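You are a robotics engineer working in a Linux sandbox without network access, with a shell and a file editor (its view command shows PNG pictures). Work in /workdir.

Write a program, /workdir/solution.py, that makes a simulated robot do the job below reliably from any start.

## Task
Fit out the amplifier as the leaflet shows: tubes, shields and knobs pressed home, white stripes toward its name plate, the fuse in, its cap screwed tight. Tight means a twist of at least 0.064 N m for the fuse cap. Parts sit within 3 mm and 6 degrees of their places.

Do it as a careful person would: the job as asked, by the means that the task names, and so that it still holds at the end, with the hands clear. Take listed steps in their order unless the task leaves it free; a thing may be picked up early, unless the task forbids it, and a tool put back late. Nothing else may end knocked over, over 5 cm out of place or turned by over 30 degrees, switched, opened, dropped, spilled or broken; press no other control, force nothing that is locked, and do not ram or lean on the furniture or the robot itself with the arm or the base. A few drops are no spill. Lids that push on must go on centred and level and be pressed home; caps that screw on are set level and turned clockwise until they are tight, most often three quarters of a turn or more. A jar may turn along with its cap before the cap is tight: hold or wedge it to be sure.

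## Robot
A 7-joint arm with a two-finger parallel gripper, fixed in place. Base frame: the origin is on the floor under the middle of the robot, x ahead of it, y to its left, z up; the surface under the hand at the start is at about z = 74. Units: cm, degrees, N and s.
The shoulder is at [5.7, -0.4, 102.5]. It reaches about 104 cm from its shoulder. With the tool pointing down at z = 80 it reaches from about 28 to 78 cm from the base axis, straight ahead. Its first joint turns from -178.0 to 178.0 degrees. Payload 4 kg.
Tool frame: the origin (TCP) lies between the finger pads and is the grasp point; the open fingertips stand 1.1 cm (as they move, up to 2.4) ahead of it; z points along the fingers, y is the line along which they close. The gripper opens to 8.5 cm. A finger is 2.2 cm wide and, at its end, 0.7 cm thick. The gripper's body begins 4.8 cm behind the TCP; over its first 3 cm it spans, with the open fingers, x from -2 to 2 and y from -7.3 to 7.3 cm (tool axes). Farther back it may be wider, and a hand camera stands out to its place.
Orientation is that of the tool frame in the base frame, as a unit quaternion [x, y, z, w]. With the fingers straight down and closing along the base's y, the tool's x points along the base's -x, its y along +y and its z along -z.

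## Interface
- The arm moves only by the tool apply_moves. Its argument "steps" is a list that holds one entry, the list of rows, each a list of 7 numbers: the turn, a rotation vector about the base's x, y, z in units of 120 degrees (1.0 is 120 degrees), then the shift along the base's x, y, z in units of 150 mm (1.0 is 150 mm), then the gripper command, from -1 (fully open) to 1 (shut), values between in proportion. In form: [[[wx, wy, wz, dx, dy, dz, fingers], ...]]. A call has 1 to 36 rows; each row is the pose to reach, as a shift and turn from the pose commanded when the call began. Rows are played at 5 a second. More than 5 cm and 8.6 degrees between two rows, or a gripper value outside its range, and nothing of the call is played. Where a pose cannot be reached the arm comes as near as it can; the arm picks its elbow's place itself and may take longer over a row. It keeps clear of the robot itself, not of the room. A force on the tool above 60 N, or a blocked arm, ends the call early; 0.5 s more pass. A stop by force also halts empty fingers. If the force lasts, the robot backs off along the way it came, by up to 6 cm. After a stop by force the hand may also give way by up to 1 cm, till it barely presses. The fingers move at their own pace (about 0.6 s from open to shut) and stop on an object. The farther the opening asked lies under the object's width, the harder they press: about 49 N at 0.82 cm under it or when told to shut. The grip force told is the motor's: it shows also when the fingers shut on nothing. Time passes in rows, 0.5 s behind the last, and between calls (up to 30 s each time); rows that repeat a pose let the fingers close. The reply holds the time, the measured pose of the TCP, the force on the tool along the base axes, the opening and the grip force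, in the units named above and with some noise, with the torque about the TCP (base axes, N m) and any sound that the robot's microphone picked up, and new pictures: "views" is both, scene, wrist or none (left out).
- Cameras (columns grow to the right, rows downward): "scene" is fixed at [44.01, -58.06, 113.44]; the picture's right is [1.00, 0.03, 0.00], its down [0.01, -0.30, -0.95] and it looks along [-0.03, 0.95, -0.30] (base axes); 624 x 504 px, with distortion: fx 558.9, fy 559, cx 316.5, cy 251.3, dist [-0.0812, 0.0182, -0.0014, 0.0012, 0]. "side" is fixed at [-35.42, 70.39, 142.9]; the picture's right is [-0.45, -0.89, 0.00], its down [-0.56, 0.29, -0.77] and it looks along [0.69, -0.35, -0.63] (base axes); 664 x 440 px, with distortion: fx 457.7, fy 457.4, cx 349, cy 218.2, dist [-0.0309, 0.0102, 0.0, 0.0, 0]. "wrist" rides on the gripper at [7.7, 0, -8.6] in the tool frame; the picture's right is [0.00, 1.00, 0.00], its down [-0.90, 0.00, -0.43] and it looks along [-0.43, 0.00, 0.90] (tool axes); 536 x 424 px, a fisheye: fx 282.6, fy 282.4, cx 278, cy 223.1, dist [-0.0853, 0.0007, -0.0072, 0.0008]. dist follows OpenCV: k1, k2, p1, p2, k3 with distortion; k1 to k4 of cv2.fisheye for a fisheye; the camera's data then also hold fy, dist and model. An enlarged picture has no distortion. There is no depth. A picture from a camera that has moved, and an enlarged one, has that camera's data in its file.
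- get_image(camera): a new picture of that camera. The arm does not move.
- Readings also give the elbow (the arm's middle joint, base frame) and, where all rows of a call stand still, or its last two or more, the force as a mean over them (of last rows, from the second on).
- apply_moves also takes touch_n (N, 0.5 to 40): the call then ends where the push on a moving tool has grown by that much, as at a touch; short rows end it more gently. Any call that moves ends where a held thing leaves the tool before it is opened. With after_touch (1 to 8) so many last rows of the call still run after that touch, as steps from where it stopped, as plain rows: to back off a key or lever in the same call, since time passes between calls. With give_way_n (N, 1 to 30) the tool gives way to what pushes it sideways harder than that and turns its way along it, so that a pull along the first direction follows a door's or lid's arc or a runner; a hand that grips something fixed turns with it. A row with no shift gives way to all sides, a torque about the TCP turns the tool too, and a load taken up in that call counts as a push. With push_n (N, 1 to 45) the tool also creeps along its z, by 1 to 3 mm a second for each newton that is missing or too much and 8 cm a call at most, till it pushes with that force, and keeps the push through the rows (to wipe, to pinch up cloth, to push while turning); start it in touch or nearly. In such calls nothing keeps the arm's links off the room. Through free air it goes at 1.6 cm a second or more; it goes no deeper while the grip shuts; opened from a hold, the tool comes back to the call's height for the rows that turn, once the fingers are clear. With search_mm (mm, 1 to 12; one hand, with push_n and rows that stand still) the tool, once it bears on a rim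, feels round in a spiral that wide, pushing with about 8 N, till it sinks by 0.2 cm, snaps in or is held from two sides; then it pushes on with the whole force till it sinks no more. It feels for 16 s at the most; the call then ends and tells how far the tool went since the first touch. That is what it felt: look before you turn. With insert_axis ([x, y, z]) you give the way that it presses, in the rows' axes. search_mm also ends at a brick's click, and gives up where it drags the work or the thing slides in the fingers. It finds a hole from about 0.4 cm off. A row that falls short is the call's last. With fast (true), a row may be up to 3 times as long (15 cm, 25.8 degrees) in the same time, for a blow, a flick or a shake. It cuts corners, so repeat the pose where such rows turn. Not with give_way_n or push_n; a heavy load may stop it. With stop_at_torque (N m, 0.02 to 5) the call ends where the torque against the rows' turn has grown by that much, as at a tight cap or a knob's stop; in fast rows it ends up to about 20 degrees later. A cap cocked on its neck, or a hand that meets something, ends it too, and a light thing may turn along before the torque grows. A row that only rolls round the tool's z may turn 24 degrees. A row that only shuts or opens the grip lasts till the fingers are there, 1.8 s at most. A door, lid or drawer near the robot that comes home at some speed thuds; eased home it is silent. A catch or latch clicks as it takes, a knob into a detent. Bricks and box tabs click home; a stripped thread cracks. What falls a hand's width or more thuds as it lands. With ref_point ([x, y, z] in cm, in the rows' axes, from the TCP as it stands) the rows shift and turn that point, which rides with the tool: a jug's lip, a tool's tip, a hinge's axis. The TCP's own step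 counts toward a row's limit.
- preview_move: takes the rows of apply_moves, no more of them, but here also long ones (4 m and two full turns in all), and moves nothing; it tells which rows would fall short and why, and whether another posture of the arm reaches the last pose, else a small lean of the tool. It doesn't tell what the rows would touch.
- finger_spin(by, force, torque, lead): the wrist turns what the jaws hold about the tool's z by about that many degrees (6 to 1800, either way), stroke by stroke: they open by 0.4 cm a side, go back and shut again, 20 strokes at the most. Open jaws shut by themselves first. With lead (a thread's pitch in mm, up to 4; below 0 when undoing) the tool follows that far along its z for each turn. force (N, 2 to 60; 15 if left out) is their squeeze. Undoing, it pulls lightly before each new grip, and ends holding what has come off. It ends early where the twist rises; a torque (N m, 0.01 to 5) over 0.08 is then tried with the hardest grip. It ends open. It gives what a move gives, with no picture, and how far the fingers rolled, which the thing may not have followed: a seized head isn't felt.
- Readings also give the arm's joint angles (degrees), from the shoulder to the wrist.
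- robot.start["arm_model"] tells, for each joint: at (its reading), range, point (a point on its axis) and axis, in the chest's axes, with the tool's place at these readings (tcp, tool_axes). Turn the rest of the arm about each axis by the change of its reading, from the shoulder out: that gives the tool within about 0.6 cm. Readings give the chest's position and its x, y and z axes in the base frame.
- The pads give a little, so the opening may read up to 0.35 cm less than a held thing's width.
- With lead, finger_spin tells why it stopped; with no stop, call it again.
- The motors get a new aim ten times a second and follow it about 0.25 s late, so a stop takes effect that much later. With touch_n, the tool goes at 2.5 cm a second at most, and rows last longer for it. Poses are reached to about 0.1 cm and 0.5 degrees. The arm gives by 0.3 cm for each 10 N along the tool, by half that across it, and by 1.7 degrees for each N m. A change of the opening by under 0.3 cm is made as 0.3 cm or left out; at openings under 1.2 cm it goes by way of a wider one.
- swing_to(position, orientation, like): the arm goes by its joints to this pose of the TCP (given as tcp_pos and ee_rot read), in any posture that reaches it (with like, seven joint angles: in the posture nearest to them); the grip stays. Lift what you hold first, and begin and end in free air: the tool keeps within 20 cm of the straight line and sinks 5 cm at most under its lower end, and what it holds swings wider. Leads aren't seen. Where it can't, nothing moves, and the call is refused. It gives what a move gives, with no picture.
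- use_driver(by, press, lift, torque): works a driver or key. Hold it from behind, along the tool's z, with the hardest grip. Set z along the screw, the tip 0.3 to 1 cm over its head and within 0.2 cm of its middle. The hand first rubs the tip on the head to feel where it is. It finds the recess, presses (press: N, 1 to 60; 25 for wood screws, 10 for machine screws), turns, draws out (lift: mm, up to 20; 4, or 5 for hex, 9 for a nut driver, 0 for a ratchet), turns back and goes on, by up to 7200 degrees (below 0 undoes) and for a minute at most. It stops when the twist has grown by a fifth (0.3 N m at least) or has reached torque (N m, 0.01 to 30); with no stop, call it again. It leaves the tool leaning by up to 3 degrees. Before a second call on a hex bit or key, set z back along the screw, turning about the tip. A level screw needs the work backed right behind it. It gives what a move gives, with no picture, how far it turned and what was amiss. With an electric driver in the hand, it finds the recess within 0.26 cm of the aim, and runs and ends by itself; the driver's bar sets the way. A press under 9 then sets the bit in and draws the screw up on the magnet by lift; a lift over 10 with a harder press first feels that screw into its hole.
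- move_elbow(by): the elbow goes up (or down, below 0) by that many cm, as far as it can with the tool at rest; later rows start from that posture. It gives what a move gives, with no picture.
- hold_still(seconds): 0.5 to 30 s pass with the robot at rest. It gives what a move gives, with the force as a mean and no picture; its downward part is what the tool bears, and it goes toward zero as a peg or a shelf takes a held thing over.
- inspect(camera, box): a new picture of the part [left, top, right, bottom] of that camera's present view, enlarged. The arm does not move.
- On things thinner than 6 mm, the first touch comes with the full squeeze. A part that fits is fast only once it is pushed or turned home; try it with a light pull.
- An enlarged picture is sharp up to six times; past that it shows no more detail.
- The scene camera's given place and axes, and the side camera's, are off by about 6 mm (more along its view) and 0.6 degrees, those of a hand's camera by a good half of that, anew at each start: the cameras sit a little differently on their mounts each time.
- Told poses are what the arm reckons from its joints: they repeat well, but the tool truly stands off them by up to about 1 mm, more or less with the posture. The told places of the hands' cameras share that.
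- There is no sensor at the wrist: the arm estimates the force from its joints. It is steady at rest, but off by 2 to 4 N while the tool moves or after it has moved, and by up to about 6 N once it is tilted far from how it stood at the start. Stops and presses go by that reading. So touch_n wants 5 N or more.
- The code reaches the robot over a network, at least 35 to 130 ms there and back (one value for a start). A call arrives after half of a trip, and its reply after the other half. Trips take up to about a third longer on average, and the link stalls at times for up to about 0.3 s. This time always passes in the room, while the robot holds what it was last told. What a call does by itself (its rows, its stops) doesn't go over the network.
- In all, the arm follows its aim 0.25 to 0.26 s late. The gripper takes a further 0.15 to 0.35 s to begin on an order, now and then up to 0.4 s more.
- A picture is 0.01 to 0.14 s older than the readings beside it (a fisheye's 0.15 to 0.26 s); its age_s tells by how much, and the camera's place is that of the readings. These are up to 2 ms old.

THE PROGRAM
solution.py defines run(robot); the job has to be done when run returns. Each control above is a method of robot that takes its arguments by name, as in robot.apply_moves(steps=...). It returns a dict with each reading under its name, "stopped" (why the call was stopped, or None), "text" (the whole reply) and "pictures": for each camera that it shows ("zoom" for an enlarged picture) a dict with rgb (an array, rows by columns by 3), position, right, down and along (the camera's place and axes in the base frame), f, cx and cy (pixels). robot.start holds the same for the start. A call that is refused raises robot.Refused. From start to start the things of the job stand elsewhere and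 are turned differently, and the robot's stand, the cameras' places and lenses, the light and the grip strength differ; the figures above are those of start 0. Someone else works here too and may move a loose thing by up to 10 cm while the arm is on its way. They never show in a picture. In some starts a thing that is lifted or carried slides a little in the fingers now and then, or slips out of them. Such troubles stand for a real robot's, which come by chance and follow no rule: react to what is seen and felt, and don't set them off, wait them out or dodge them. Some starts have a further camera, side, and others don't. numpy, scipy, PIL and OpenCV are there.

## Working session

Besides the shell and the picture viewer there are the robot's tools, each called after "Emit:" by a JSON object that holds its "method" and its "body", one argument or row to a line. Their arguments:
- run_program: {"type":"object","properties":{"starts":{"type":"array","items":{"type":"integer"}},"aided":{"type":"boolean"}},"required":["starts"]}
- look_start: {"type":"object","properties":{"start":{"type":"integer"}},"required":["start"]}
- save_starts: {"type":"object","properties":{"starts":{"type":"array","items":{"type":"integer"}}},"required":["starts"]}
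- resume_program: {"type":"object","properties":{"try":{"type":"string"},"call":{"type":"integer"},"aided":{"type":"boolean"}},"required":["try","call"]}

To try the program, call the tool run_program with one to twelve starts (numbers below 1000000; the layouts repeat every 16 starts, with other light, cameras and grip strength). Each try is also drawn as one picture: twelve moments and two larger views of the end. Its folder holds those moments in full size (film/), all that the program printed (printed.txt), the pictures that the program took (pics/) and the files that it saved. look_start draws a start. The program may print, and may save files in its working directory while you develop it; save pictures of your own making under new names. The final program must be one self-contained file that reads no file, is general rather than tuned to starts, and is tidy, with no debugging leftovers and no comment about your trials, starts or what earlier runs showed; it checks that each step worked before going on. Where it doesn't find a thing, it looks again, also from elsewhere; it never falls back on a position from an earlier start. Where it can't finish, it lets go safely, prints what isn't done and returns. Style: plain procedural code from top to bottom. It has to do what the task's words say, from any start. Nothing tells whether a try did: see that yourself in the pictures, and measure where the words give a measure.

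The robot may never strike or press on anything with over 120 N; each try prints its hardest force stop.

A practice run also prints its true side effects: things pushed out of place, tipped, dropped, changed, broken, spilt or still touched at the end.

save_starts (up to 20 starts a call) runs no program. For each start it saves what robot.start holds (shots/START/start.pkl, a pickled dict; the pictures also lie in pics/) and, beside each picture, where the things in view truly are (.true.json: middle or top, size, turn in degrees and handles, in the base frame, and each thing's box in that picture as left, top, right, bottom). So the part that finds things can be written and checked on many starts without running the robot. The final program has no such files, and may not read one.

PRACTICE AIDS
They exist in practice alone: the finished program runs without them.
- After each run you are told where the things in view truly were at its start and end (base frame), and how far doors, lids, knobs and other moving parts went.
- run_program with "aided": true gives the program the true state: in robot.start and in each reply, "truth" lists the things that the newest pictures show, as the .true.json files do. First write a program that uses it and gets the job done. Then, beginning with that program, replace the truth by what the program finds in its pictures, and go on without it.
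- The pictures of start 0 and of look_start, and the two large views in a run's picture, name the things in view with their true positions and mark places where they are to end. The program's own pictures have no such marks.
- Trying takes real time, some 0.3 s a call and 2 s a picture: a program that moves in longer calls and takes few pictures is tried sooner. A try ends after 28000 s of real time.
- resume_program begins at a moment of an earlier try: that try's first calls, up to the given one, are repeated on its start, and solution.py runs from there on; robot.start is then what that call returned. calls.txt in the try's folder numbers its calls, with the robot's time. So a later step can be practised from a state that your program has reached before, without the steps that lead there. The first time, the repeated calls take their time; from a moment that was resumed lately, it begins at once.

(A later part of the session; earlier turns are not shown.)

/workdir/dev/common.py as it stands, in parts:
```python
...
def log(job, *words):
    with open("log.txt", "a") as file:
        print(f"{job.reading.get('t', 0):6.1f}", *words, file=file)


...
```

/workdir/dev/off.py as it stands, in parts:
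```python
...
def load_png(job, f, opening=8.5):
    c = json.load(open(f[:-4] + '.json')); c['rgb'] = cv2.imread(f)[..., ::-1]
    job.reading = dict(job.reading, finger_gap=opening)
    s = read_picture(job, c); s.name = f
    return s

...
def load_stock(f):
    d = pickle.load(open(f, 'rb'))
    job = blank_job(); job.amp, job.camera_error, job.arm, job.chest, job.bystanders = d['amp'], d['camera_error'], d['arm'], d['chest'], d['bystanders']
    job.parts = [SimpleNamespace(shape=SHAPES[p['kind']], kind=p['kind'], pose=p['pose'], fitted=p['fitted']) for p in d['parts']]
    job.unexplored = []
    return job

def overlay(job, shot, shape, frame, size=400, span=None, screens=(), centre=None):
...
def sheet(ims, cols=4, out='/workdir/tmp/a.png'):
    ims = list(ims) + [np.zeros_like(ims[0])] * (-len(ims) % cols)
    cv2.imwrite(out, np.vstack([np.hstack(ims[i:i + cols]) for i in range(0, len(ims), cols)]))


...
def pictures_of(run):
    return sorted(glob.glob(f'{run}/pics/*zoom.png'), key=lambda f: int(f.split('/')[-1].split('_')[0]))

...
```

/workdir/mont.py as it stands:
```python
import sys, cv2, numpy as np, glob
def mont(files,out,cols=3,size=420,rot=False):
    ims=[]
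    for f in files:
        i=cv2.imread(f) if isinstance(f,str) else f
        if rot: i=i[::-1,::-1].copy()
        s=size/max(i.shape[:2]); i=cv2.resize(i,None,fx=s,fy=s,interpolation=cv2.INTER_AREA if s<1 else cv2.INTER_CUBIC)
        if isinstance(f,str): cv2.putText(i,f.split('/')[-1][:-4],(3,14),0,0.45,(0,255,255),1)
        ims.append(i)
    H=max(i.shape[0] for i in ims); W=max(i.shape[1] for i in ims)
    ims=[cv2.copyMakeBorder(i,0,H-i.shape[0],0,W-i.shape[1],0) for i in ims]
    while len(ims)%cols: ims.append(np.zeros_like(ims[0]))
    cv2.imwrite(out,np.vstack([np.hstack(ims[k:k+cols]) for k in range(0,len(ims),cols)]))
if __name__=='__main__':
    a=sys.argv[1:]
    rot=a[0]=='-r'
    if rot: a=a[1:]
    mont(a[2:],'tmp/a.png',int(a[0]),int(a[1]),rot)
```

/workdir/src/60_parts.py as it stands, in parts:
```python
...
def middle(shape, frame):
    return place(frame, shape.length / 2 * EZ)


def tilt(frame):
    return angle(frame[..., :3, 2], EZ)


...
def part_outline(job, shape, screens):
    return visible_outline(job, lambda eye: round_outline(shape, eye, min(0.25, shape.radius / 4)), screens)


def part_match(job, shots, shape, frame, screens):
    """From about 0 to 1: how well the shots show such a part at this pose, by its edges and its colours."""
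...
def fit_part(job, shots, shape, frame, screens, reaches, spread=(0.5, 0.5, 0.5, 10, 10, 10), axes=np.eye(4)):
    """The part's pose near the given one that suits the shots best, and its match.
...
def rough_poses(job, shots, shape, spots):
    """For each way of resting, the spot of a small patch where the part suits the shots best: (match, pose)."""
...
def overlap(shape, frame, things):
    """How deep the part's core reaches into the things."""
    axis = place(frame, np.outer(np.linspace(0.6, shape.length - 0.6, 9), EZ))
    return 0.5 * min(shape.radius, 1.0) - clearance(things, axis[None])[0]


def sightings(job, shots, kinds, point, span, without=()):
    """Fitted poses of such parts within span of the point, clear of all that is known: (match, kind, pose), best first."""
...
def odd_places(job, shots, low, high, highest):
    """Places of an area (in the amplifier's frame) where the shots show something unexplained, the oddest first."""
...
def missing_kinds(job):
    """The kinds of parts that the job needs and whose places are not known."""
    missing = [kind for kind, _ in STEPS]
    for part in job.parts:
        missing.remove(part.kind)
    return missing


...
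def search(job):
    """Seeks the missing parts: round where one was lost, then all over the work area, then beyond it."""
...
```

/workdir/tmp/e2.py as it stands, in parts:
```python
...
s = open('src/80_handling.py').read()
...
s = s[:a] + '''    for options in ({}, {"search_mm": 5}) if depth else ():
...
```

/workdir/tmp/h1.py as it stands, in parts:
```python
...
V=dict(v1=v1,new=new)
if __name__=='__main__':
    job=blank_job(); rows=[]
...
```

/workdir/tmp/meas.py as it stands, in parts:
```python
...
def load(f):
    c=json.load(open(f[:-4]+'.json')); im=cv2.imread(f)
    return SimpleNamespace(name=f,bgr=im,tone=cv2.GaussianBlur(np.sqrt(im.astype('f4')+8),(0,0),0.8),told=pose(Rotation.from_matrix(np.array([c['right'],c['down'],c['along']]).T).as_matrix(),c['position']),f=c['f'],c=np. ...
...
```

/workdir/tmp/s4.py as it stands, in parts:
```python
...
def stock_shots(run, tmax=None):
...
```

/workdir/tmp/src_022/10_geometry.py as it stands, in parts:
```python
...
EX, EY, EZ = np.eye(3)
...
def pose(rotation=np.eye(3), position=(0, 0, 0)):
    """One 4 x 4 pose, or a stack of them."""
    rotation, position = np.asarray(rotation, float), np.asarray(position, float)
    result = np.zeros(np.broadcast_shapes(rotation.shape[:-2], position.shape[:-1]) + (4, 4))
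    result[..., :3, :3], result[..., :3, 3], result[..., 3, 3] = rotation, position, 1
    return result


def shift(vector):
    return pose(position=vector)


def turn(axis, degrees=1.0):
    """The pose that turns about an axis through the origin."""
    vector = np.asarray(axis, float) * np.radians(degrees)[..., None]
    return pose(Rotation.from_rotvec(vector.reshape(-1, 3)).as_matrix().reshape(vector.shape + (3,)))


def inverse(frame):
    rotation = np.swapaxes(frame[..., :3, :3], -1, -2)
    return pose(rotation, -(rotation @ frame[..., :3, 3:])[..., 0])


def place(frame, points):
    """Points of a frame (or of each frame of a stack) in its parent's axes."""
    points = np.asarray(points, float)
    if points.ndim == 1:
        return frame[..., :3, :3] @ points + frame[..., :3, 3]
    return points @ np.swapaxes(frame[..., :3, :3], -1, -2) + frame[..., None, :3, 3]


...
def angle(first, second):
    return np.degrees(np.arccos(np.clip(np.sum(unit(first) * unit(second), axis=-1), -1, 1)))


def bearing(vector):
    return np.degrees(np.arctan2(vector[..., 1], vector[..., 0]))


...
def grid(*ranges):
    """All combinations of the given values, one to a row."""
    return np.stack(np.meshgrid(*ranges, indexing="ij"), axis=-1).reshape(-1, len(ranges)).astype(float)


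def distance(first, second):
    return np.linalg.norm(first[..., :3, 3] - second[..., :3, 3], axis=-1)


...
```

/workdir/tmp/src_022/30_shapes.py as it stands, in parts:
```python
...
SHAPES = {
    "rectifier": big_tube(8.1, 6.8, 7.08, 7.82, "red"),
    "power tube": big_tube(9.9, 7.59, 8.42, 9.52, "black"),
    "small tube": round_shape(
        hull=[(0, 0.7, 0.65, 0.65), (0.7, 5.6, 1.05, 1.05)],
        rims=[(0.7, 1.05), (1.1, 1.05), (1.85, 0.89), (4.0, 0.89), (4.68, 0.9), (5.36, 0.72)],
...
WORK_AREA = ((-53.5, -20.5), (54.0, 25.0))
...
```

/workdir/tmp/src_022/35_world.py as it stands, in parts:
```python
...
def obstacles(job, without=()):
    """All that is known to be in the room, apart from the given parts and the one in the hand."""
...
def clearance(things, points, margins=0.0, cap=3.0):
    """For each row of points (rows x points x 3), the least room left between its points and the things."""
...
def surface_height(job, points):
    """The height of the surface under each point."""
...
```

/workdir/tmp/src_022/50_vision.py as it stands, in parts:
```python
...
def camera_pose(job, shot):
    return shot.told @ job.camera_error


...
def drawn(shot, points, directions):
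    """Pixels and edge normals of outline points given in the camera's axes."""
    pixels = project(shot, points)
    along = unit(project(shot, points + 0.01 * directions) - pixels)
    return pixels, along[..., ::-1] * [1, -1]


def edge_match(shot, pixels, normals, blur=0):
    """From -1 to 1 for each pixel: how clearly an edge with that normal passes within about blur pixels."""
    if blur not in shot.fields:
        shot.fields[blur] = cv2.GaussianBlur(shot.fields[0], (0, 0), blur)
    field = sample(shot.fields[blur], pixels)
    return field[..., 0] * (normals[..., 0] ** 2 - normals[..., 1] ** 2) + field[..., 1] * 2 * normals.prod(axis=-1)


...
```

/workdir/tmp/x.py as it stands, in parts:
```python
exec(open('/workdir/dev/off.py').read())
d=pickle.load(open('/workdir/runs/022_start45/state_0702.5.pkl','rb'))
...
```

View /workdir/runs/027_start104/film.png

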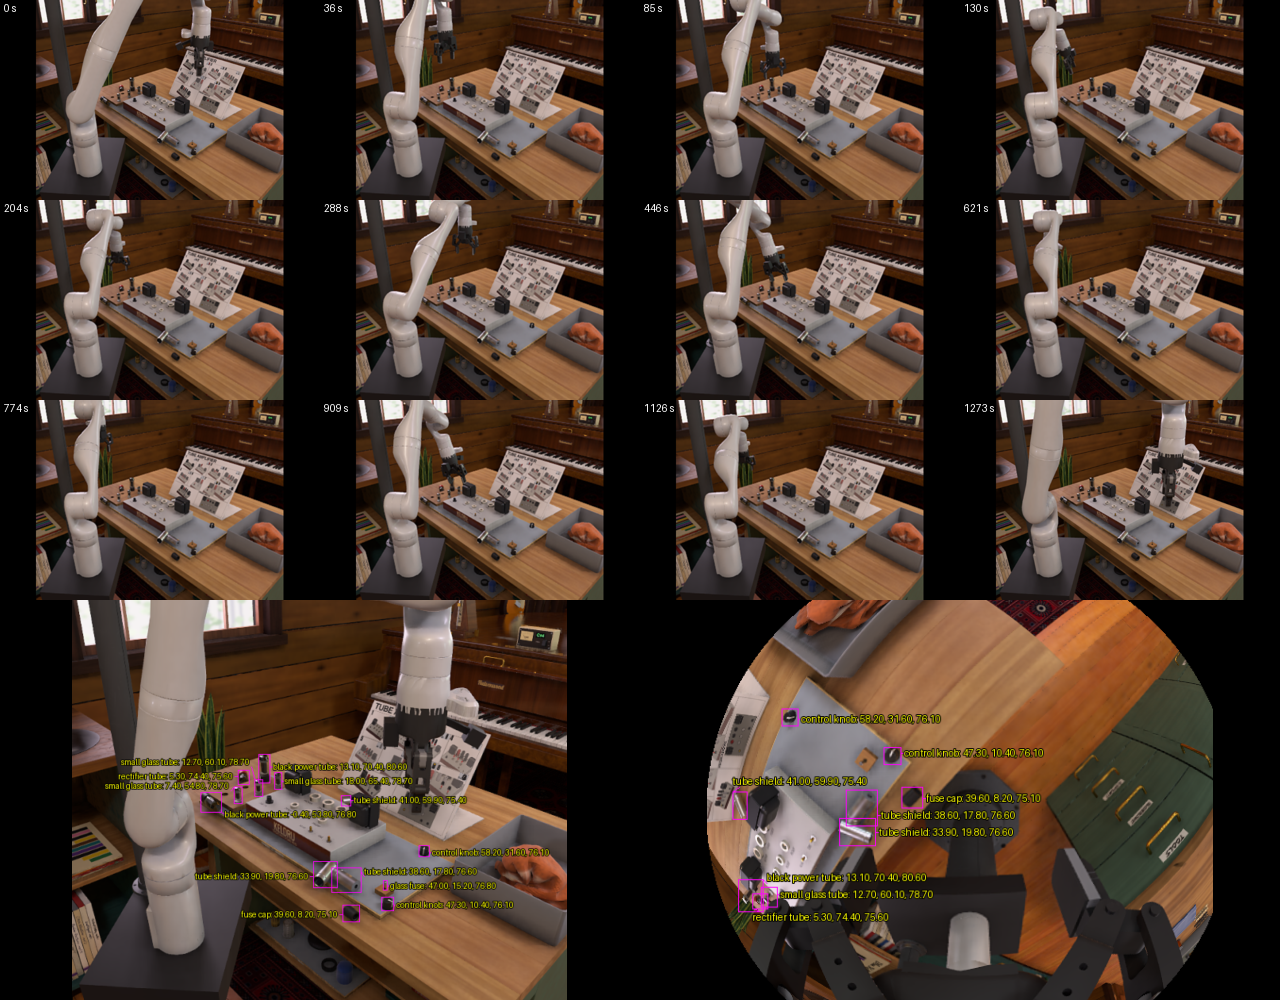

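```bash
cd /workdir; cat > tmp/i1.py <<'EOF'
exec(open('/workdir/tmp/s4.py').read().split("if __name__")[0])
job,shots=stock_shots('/workdir/runs/027_start104',126)
print([s.t for s in shots])
close=shots[-2:]
cap=[p for p in job.parts if p.kind=='fuse cap'][0]
job.parts=job.parts[:6]; job.struck=[]
surv=[s for s in shots if 25<s.t<70]
i0=[i for i,s in enumerate(shots)]
places=odd_places(job,shots[6:16],*WORK_AREA,78)
for d,p in places[:14]: print(round(d,2),place(inverse(job.amp),p))
spot=min(places,key=lambda q:np.linalg.norm(q[1]-cap.pose[:3,3]))[1]
found=sightings(job,close,missing_kinds(job),spot,1.6)
for m,k,f in found[:10]: print(round(m,2),k,np.round(place(inverse(job.amp),middle(SHAPES[k],f)),1),round(tilt(f)),round(bearing((inverse(job.amp)@f)[:3,2])))
print('true',place(inverse(job.amp),np.array([5.3,74.4,75.6])))
ims=[overlay(job,s,cap.shape,cap.pose,500,7) for s in close]
r=[x for x in found if x[1]=='rectifier']
if r: ims+=[overlay(job,s,SHAPES['rectifier'],r[0][2],500,7) for s in close]
sheet(ims,4)
EOF
python3 tmp/i1.py
```

```text
[5.9, 11.4, 15.2, 20.3, 23.5, 26.6, 31.8, 35.8, 39.4, 43.1, 47.2, 51.0, 54.5, 57.7, 60.9, 66.4, 70.8, 74.2, 80.4, 86.6, 89.8, 93.7, 97.0, 101.3, 104.7, 108.6, 113.0, 122.0, 125.2]
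0.92 [ 20.   -12.4   76.21]
0.84 [ 19.7  -16.    75.01]
0.81 [-5.2  18.5  75.01]
0.8 [-37.     2.9   75.01]
0.8 [-3.4  21.8  75.01]
0.78 [-39.7    5.6   75.01]
0.74 [ 30.2  -17.5   75.01]
0.74 [ 32.   -17.5   75.01]
0.73 [ 34.7  -10.6   76.21]
0.67 [27.8  11.9  76.21]
0.51 [29.6  -7.3  76.21]
0.49 [-43.     6.8   75.01]
0.28 [39.8   6.5  75.01]
0.28 [-33.4  -11.8   76.21]
0.62 fuse cap [-38.6   4.5  75.7] 89 149
0.51 fuse cap [-38.7   4.2  75.3] 88 -30
0.29 rectifier [-39.8   4.5  75.9] 85 -37
0.34 fuse cap [-39.3   4.5  75.7] 123 -122
0.3 knob [-38.2   4.4  75.4] 112 -118
0.27 knob [-37.7   3.8  75.8] 51 -168
0.25 fuse cap [-38.    3.8  75.8] 119 126
0.22 rectifier [-40.2   4.6  76.1] 103 -23
0.22 knob [-39.1   4.4  75.5] 31 -30
0.22 knob [-38.3   4.2  75.5] 61 45
true [-39.85   4.87  75.61]
```

View /workdir/tmp/a.png

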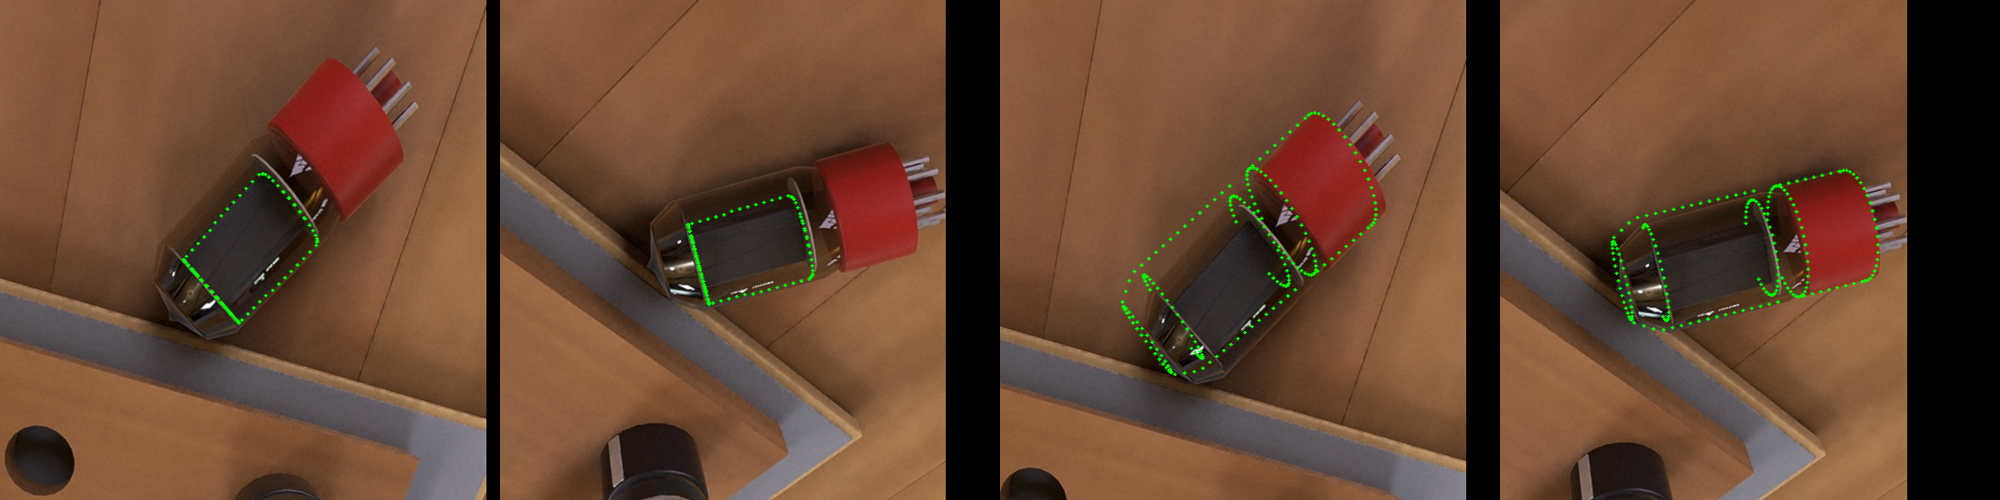

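```bash
cd /workdir; cat > tmp/i2.py <<'EOF'
exec(open('/workdir/tmp/s4.py').read().split("if __name__")[0])
cases=[]
for run in sorted(glob.glob('/workdir/runs/02[127]*')):
    if not os.path.exists(run+'/stock.pkl'): continue
    d=pickle.load(open(run+'/stock.pkl','rb'))
    times=[float(l.split()[1]) for l in open(run+'/calls.txt') if l.split()[3]=='inspect']
    pics=pictures_of(run)
    job=load_stock(run+'/stock.pkl'); job.offset=np.mean(d['offsets'],axis=0)
    lines=[l for l in open(run+'/log.txt') if ' found ' in l and 'TROUBLE' not in l and float(l.split()[0])<=d['t']+0.1]
    for n,l in enumerate(lines):
        t=float(l.split()[0]); kind=re.search(r'found ([a-z ]+) ',l).group(1); tl=float(l.split('tilt')[1].split()[0])
        if SHAPES[kind].holes and tl<8: continue
        i=max(k for k,x in enumerate(times) if x<=t+0.25)
        spots=[]
        for f in pics[i-1:i+1]:
            s=load_png(job,f); cam=camera_pose(job,s)
            ray=cam[:3,:3]@np.append((np.array(s.rgb.shape[1::-1])/2-s.centre)/s.focus,1)
            spots.append(cam[:3,3]+ray*(75.6-cam[2,3])/ray[2])
        cases.append(dict(run=run,n=n,kind=kind,t=t,pics=pics[i-1:i+1],spot=np.mean(spots,0),match=float(l.split(' foot')[0].split()[-1]),offset=job.offset))
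pickle.dump(cases,open('/workdir/tmp/id_cases.pkl','wb'))
for k in SHAPES:
    m=sorted(c['match'] for c in cases if c['kind']==k)
    if m: print(k,len(m),np.array(m[:12]),np.median(m))
EOF
python3 tmp/i2.py
```

```text
rectifier 28 [0.4  0.41 0.44 0.46 0.47 0.5  0.5  0.5  0.51 0.51 0.52 0.54] 0.56
power tube 26 [0.42 0.47 0.47 0.48 0.49 0.5  0.5  0.52 0.53 0.53 0.55 0.56] 0.5700000000000001
shield 86 [0.45 0.46 0.48 0.51 0.53 0.56 0.56 0.56 0.59 0.6  0.6  0.6 ] 0.68
fuse cap 29 [0.59 0.59 0.59 0.59 0.61 0.62 0.62 0.65 0.67 0.68 0.69 0.69] 0.7
knob 57 [0.5  0.51 0.56 0.58 0.6  0.6  0.61 0.62 0.62 0.63 0.63 0.65] 0.73
```

```bash
cd /workdir; awk '$1>1270 && $1<1800' runs/027_start100/log.txt | cut -c1-260 | head -60; awk '$2>1335 && $2<1360' runs/027_start100/calls.txt; awk '$1>1660 && $1<1760' runs/027_start97/log.txt | cut -c1-330 | head -30; for r in runs/027*; do python3 -c "
import pickle,glob,sys
f=sorted(glob.glob('$r/state_*.pkl')+glob.glob('$r/stock.pkl'))
print(max(pickle.load(open(x,'rb'))['rss'] for x in f),end=' ')"; done
```

```text
1279.8 located knob 0.64 0.05
1279.8 stripe [ 1.27 -0.03 12.19]
1279.8 foot [8.94, 15.61, 74.09] tilt 0.0 az 0 spin -112.2
1279.8       truth: off [ 0.02 -0.02  0.13] tilt 0 0 yaw -157 -157.0
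1279.8 move: pitch 16 cost 13.6 open 0.55 to [ 7.  -7.2 80.5] tilt 0
1286.5 last look 0.69 [-0.03  0.08 -0.  ] [-0.  -0.  -0.4]
1286.5       truth: off [-0.01  0.05  0.12] tilt 0 0 yaw -157 -157.0
1292.0 shut 2.03 48.3 [-1.4, 1.0, 0.7] [-0.01  0.06  0.03]
1294.1       truth: off [-0.01  0.02  0.03] tilt 0 0 yaw -157 -157.0
1294.1 held 0.54 foot [0.01 0.   0.03] turn [0.  0.2 0. ]
1303.7       truth: off [-0.05 -0.    0.08] tilt 0 0 yaw -45 -45.0
1303.7 held 0.46 foot [ 0.01 -0.    0.  ] turn [-0.   0.2 -0. ]
1309.1 touch [7.01, -7.18, 80.59] F [-0.6, 1.8, 2.4] T [-0.31, -0.26, 0.02] gap 2.03 stop: stopped in row 17: the force on the tool changed by as much as was asked; the commanded pose now lies on the row's line, as far along as the tool got []
1310.9 push 14 [6.98, -7.15, 80.57] F [-1.7, -0.7, 13.4] T [-0.44, -0.29, 0.02] gap 2.03 stop: None []
1312.7 push 22 [6.97, -7.14, 80.55] F [-2.6, -2.9, 22.2] T [-0.49, -0.34, 0.01] gap 2.03 stop: None []
1314.4 push 30 [6.96, -7.18, 80.47] F [-3.7, -4.1, 29.2] T [-0.58, -0.35, -0.09] gap 2.03 stop: None ['heard: snap']
1316.0 unloaded [6.96, -7.19, 80.49] F [-1.3, 2.1, 1.6] T [-0.31, -0.37, -0.05] gap 2.03 stop: None []
1322.1 stripe [ 1.15 -0.03  8.52]
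1322.1 check 0.6 [-0.03  0.03  0.01] 0.1 foot [6.97, -7.17, 80.51] tilt 0.0 az 0 spin -0.2
1322.1 ===== knob (13.5, -7.2, 81.75)
1328.5 located knob 0.57 0.04
1328.5 stripe [0.51 0.14 1.23]
1328.5 foot [14.53, -15.43, 75.29] tilt 98.8 az -84 spin 163.7
1328.5       truth: off [0.05 0.07 0.08] tilt 99 99 yaw 119 112.0
1328.5 move: pitch 105 cost 7.0 open 1.1 to [28.4 -1.6 76.4] tilt 90
1341.5 last look 0.55 [-0.05 -0.02  0.  ] [ 0.  -0.   0.2]
1341.5       truth: off [0.01 0.05 0.08] tilt 99 99 yaw 119 112.0
1347.2 shut 2.06 47.6 [-0.3, 2.2, -0.9] [ 0.03  0.02 -0.  ]
1349.3       truth: off [-0.05  0.01  0.05] tilt 99 99 yaw 119 112.0
1349.3 held 0.58 foot [0.01 0.   0.01] turn [-0.   0.1 -0. ]
1350.7 text ['chest position: [-0.02, 0.0, 102.47]', 'chest axes: [[1.0, 0.0, 0.0], [0.0, 1.0, 0.0], [0.0, 0.0, 1.0]]', 'stopped in row 3: the held thing left the tool; the commanded pose is now the measured one']
1350.7 TROUBLE the knob slipped out of the fingers
1777.7 found knob 0.42 foot [-53.85, 13.22, 75.14] tilt 83.1 az 180 spin 175.8
1782.8 short 0.29 [-0.3  0.1  0.1] chest axes: [[1.0, 0.0, 0.0], [0.0, 1.0, 0.0001], [0.0, -0.0001, 1.0]]
1783.6 short 0.32 [-0.   0.2  0.1] chest axes: [[1.0, 0.0, 0.0], [0.0, 1.0, 0.0], [0.0, 0.0, 1.0]]
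1787.4 short 0.31 [-0.3 -0.2 -0.1] chest axes: [[1.0, 0.0, 0.0], [0.0, 1.0, 0.0001], [0.0, -0.0001, 1.0]]
1788.2 short 0.26 [ 0.6 -0.1 -0.2] chest axes: [[1.0, 0.0, 0.0], [0.0, 1.0, 0.0], [0.0, 0.0, 1.0]]
1790.2 located knob -0.12 0.5
1790.2 better 0.01 1.84 0.0
1790.2 TROUBLE the knob is not where it was
721 1339.2 s swing_to
722 1340.4 s apply_moves
723 1341.5 s hold_still
724 1341.6 s inspect
725 1343.5 s apply_moves
726 1344.6 s hold_still
727 1346.0 s apply_moves
728 1347.2 s hold_still
729 1348.1 s apply_moves
730 1349.3 s hold_still
731 1349.3 s inspect
732 1350.7 s apply_moves
733 1352.0 s apply_moves
734 1353.4 s apply_moves
735 1355.3 s apply_moves
736 1357.1 s apply_moves
737 1358.2 s hold_still
738 1358.3 s inspect
1666.1 spin 2.0 2 the twist at the wrist rose to the torque asked for 0.05 
1677.9 check 0.48 [-0.03  0.03  0.01] 0.1 foot [-12.48, -4.97, 80.81] tilt 0.0 az 0 spin -0.0
1677.9 ===== knob (7.0, -7.2, 81.75)
1686.0 located knob 0.76 0.1
1686.0 stripe [ 1.36 -0.02 12.36]
1686.0 foot [28.84, -11.0, 75.14] tilt 0.0 az 0 spin 85.4
1686.0       truth: off [ 0.07 -0.02 -0.06] tilt 0 0 yaw 40 41.0
1686.0 move: pitch 0 cost 4.4 open 1.1 to [ 7.  -7.2 80.5] tilt 0
1697.8 last look 0.68 [0.03 0.   0.  ] [-0.   0.   1.1]
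1697.8       truth: off [ 0.11 -0.02 -0.06] tilt 0 0 yaw 41 41.0
1703.0 shut 2.08 36.1 [1.4, 0.9, -1.6] [-0.02  0.02  0.06]
1705.2       truth: off [ 0.12  0.   -0.18] tilt 1 0 yaw 41 41.0
1705.2 held 0.4 foot [0.01 0.01 0.  ] turn [ 0.1  0.2 -0.1]
1709.0 text ['chest axes: [[1.0, 0.0, 0.0], [0.0, 1.0, 0.0], [0.0, 0.0, 1.0]]', 'stopped: the held thing left the tool; the commanded pose is now the measured one']
1709.0 TROUBLE the knob slipped out of the fingers
1723.6 found knob 0.77 foot [28.18, -10.92, 75.19] tilt 1.2 az 43 spin 45.0
1730.1 located knob 0.77 0.03
1730.1 stripe [ 1.16 -0.02 12.43]
1730.1 foot [27.63, 10.99, 75.24] tilt 0.0 az 0 spin -176.5
1730.1       truth: off [ 0.06 -0.    0.04] tilt 0 0 yaw 139 139.0
1730.1 move: pitch 0 cost 3.9 open 1.1 to [ 7.  -7.2 80.5] tilt 0
1748.7 last look 0.7 [ 0.03 -0.03 -0.  ] [-0.  -0.   1.7]
1748.7       truth: off [ 0.09 -0.03  0.04] tilt 0 0 yaw 139 139.0
1754.2 shut 2.03 35.7 [-0.2, 0.0, 0.2] [ 0.02  0.02 -0.01]
1756.4       truth: off [-0.03 -0.04  0.04] tilt 1 0 yaw 139 139.0
1756.4 held 0.57 foot [0.01 0.01 0.01] turn [ 0.2  0.3 -0.1]
516 376 365 452 525 379 380 456 382 451 
```

```bash
cd /workdir; cat > tmp/i3.py <<'EOF'
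exec(open('/workdir/dev/off.py').read())
cases=pickle.load(open('/workdir/tmp/id_cases.pkl','rb'))
def setup(c):
    job=load_stock(c['run']+'/stock.pkl'); job.offset=c['offset']; job.struck=[]; job.refused=[]
    job.all=list(job.parts); job.parts=job.parts[:c['n']]
    return job,[load_png(job,f) for f in c['pics']]
def polish(job, shots, shape, frame, things):
    """the best of the poses close to the frame"""
    c=middle(shape,frame); ways=grid(np.arange(-0.6,0.61,0.15),np.arange(-0.6,0.61,0.15),[0],np.arange(-9,9.1,1.5))
    frames=shift(c+ways[:,:3])@turn(EZ,ways[:,3])@shift(-c)@frame
    tot=0
    for shot in shots:
        seen=inverse(camera_pose(job,shot))@frames
        p,d=part_outline(job,shape,things)(shot,inverse(camera_pose(job,shot))@frame)
        px,n=drawn(shot,place(seen,p[::3]),d[::3]@np.swapaxes(seen[:,:3,:3],1,2))
        tot=tot+edge_match(shot,px,n,round(0.06*shot.focus[0]/seen[0,2,3])).mean(axis=1)
    return frames[np.argmax(tot)]
def variant(job,shots,kind,point,span,mode):
    things=obstacles(job); shape=SHAPES[kind]
    spots = np.pad(grid(*[np.arange(-6, 6.1, 0.25)] * 2), ((0, 0), (0, 1)))
    spots = point + spots[np.linalg.norm(spots, axis=1) < span + 0.42 * shape.length]
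    spots[:, 2] = surface_height(job, spots)
    spots = spots[clearance(things, (spots + EZ)[:, None]) > 0.4]
    rough=sorted(rough_poses(job, shots, shape, spots), key=lambda guess: -guess[0])
    out={}
    for mode in mode:
        t0=time.time(); tried=[]; found=[]
        for _, frame in rough:
            sep=(25,2) if mode!='near' else (6,1)
            if len(tried) < 5 and all(angle(frame[:3, 2], other[:3, 2]) > sep[0] or distance(frame, other) > sep[1] for other in tried):
                tried.append(frame)
                if mode in('old','near'): f,m=fit_part(job, shots, shape, frame, things, [0.5, 0.4, 0.3, 0.2, 0.12, 0.08])
                elif mode=='short': f,m=fit_part(job, shots, shape, frame, things, [0.25,0.2,0.15, 0.12, 0.08])
                elif mode=='polish': f,m=fit_part(job, shots, shape, polish(job,shots,shape,frame,things), things, [0.2,0.15, 0.12, 0.08])
                if overlap(shape, f, things) < 0: found.append((m,f))
        out[mode]=(max([x[0] for x in found],default=0),time.time()-t0)
    return out
if __name__=='__main__':
    modes=['old','near','short','polish']
    rows=[]
    for c in cases[int(sys.argv[1])::2]:
        kind=c['kind']
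        if c['run'].endswith('104') and kind=='fuse cap': kind='rectifier'
        if kind not in ('rectifier','power tube'): continue
        job,shots=setup(c)
        o=variant(job,shots,kind,c['spot'],1.6,modes)
        rows.append([o[m][0] for m in modes]+[o[m][1] for m in modes])
        if np.ptp(rows[-1][:4])>0.04: print(c['run'][-12:],kind,c['match'],np.array(rows[-1][:4]),flush=True)
    print(np.mean(rows,0),np.min(rows,0))
EOF
(python3 tmp/i3.py 0 > tmp/o0.txt 2>&1 &  python3 tmp/i3.py 1 > tmp/o1.txt 2>&1; wait); cat tmp/o0.txt tmp/o1.txt
```

```text
/021_start19 rectifier 0.68 [0.67 0.68 0.46 0.35]
/021_start21 power tube 0.61 [0.49 0.61 0.3  0.35]
/021_start27 power tube 0.55 [0.42 0.55 0.43 0.58]
/022_start29 power tube 0.71 [0.32 0.38 0.24 0.71]
/022_start35 power tube 0.64 [ 0.07  0.09 -0.02  0.12]
/022_start39 rectifier 0.61 [0.61 0.61 0.22 0.61]
/022_start42 power tube 0.56 [0.25 0.2  0.15 0.32]
/022_start44 power tube 0.42 [0.68 0.68 0.57 0.68]
/022_start45 rectifier 0.5 [0.5  0.5  0.54 0.5 ]
027_start105 power tube 0.68 [0.49 0.65 0.47 0.65]
027_start109 power tube 0.64 [0.63 0.63 0.59 0.63]
/027_start98 power tube 0.53 [0.16 0.16 0.06 0.09]
[0.5  0.52 0.46 0.51 0.27 0.28 0.22 0.3 ] [ 0.07  0.09 -0.02  0.09  0.23  0.24  0.2   0.25]
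/021_start19 power tube 0.62 [0.19 0.19 0.18 0.25]
/021_start24 rectifier 0.62 [0.62 0.62 0.29 0.3 ]
/022_start31 power tube 0.47 [0.47 0.47 0.12 0.47]
/022_start45 power tube 0.5 [0.5  0.5  0.38 0.5 ]
/027_start97 rectifier 0.58 [0.58 0.58 0.54 0.58]
[0.56 0.56 0.53 0.55 0.26 0.26 0.22 0.29] [0.19 0.19 0.12 0.25 0.22 0.22 0.18 0.24]
```

```bash
cd /workdir; cat > tmp/i4.py <<'EOF'
exec(open('/workdir/tmp/i3.py').read().split("if __name__")[0])
ims=[]
for r in ('022_start35','027_start98','021_start19','022_start42'):
    c=[c for c in cases if c['run'].endswith(r) and c['kind']=='power tube'][0]
    job,shots=setup(c); p=job.all[c['n']]
    print(r,place(inverse(job.amp),c['spot']),place(inverse(job.amp),middle(p.shape,p.pose)),part_match(job,shots,p.shape,p.pose,obstacles(job)))
    ims+=[overlay(job,s,p.shape,p.pose,400,9,centre=c['spot']) for s in shots]
sheet(ims,4)
EOF
python3 tmp/i4.py
```

```text
022_start35 [-16.53  -9.46  75.57] [-20.64 -12.65  76.77] 0.6362724013124127
027_start98 [-47.44  -8.24  75.59] [-46.26 -12.92  75.56] 0.5257917798534776
021_start19 [-16.68 -10.88  75.58] [-20.7  -12.58  76.84] 0.6169398184661825
022_start42 [-23.08  -7.73  75.59] [-20.19 -11.39  76.77] 0.5648870628750067
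```

View /workdir/tmp/a.png

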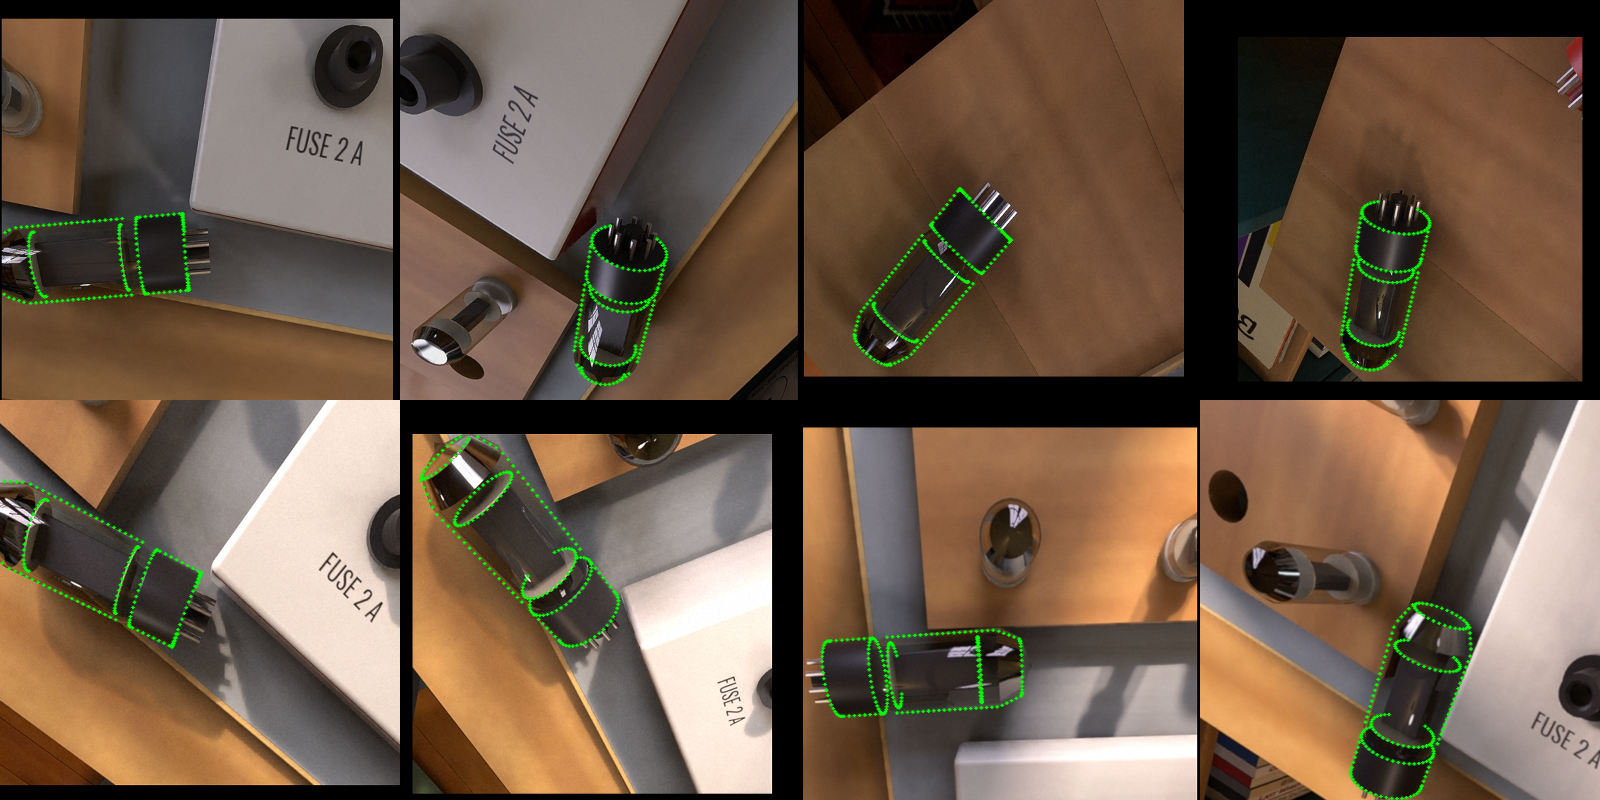

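```bash
cd /workdir; cat > tmp/i5.py <<'EOF'
exec(open('/workdir/tmp/i3.py').read().split("if __name__")[0])
c=[c for c in cases if c['run'].endswith('104') and c['kind']=='fuse cap'][0]
job,shots=setup(c); shape=SHAPES['rectifier']; things=obstacles(job)
print(place(inverse(job.amp),c['spot']))
mid=np.array([5.3,74.4,75.6])
ims=[]
for az in (-76,):
    f0=shift(mid)@turn(EZ,az)@turn(EY,90)@shift(-shape.length/2*EZ)
    for reaches in ([0.2,0.12,0.08],[0.5,0.4,0.3,0.2,0.12,0.08]):
        f,m=fit_part(job,shots,shape,f0,things,reaches)
        print(m,place(inverse(job.amp),middle(shape,f)),tilt(f),bearing((inverse(job.amp)@f)[:3,2]),overlap(shape,f,things))
        ims+=[overlay(job,s,shape,f,450,6) for s in shots]
point=place(job.amp,np.array([-37,2.9,75.0]))
spots = np.pad(grid(*[np.arange(-6, 6.1, 0.25)] * 2), ((0, 0), (0, 1)))
spots = point + spots[np.linalg.norm(spots, axis=1) < 1.6 + 0.42 * shape.length]
spots[:, 2] = surface_height(job, spots)
spots = spots[clearance(things, (spots + EZ)[:, None]) > 0.4]
for m,f in sorted(rough_poses(job, shots, shape, spots), key=lambda guess: -guess[0])[:8]:
    print(round(m,2),place(inverse(job.amp),middle(shape,f)),round(tilt(f)),round(bearing((inverse(job.amp)@f)[:3,2])))
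print(variant(job,shots,'rectifier',point,1.6,['old','near','short','polish']))
sheet(ims,4)
EOF
python3 tmp/i5.py
```

```text
[-37.97   2.34  75.61]
0.6308746319168158 [-39.83   4.89  75.58] 89.91937666158216 -30.69783463366106 -0.44782186
0.630117568845863 [-39.83   4.89  75.58] 89.86741176894851 -30.68194139085949 -0.44716525
0.85 [-39.83   4.31  76.3 ] 76 -45
0.83 [-39.65   4.84  76.3 ] 76 -30
0.82 [-39.83   4.67  76.3 ] 76 -37
0.64 [-40.01   4.84  75.61] 90 -30
0.59 [-40.01   4.84  75.61] 90 -37
0.56 [-40.36   4.49  76.37] 104 -22
0.55 [-40.36   4.49  76.37] 104 -15
0.53 [-41.07   5.55  78.06] 0 0
{'old': (np.float64(0.2870813797857652), 0.23995327949523926), 'near': (np.float64(0.6315687881060458), 0.2577204704284668), 'short': (np.float64(0.26044736653481393), 0.1814136505126953), 'polish': (np.float64(0.22980596857466723), 0.26119041442871094)}
```

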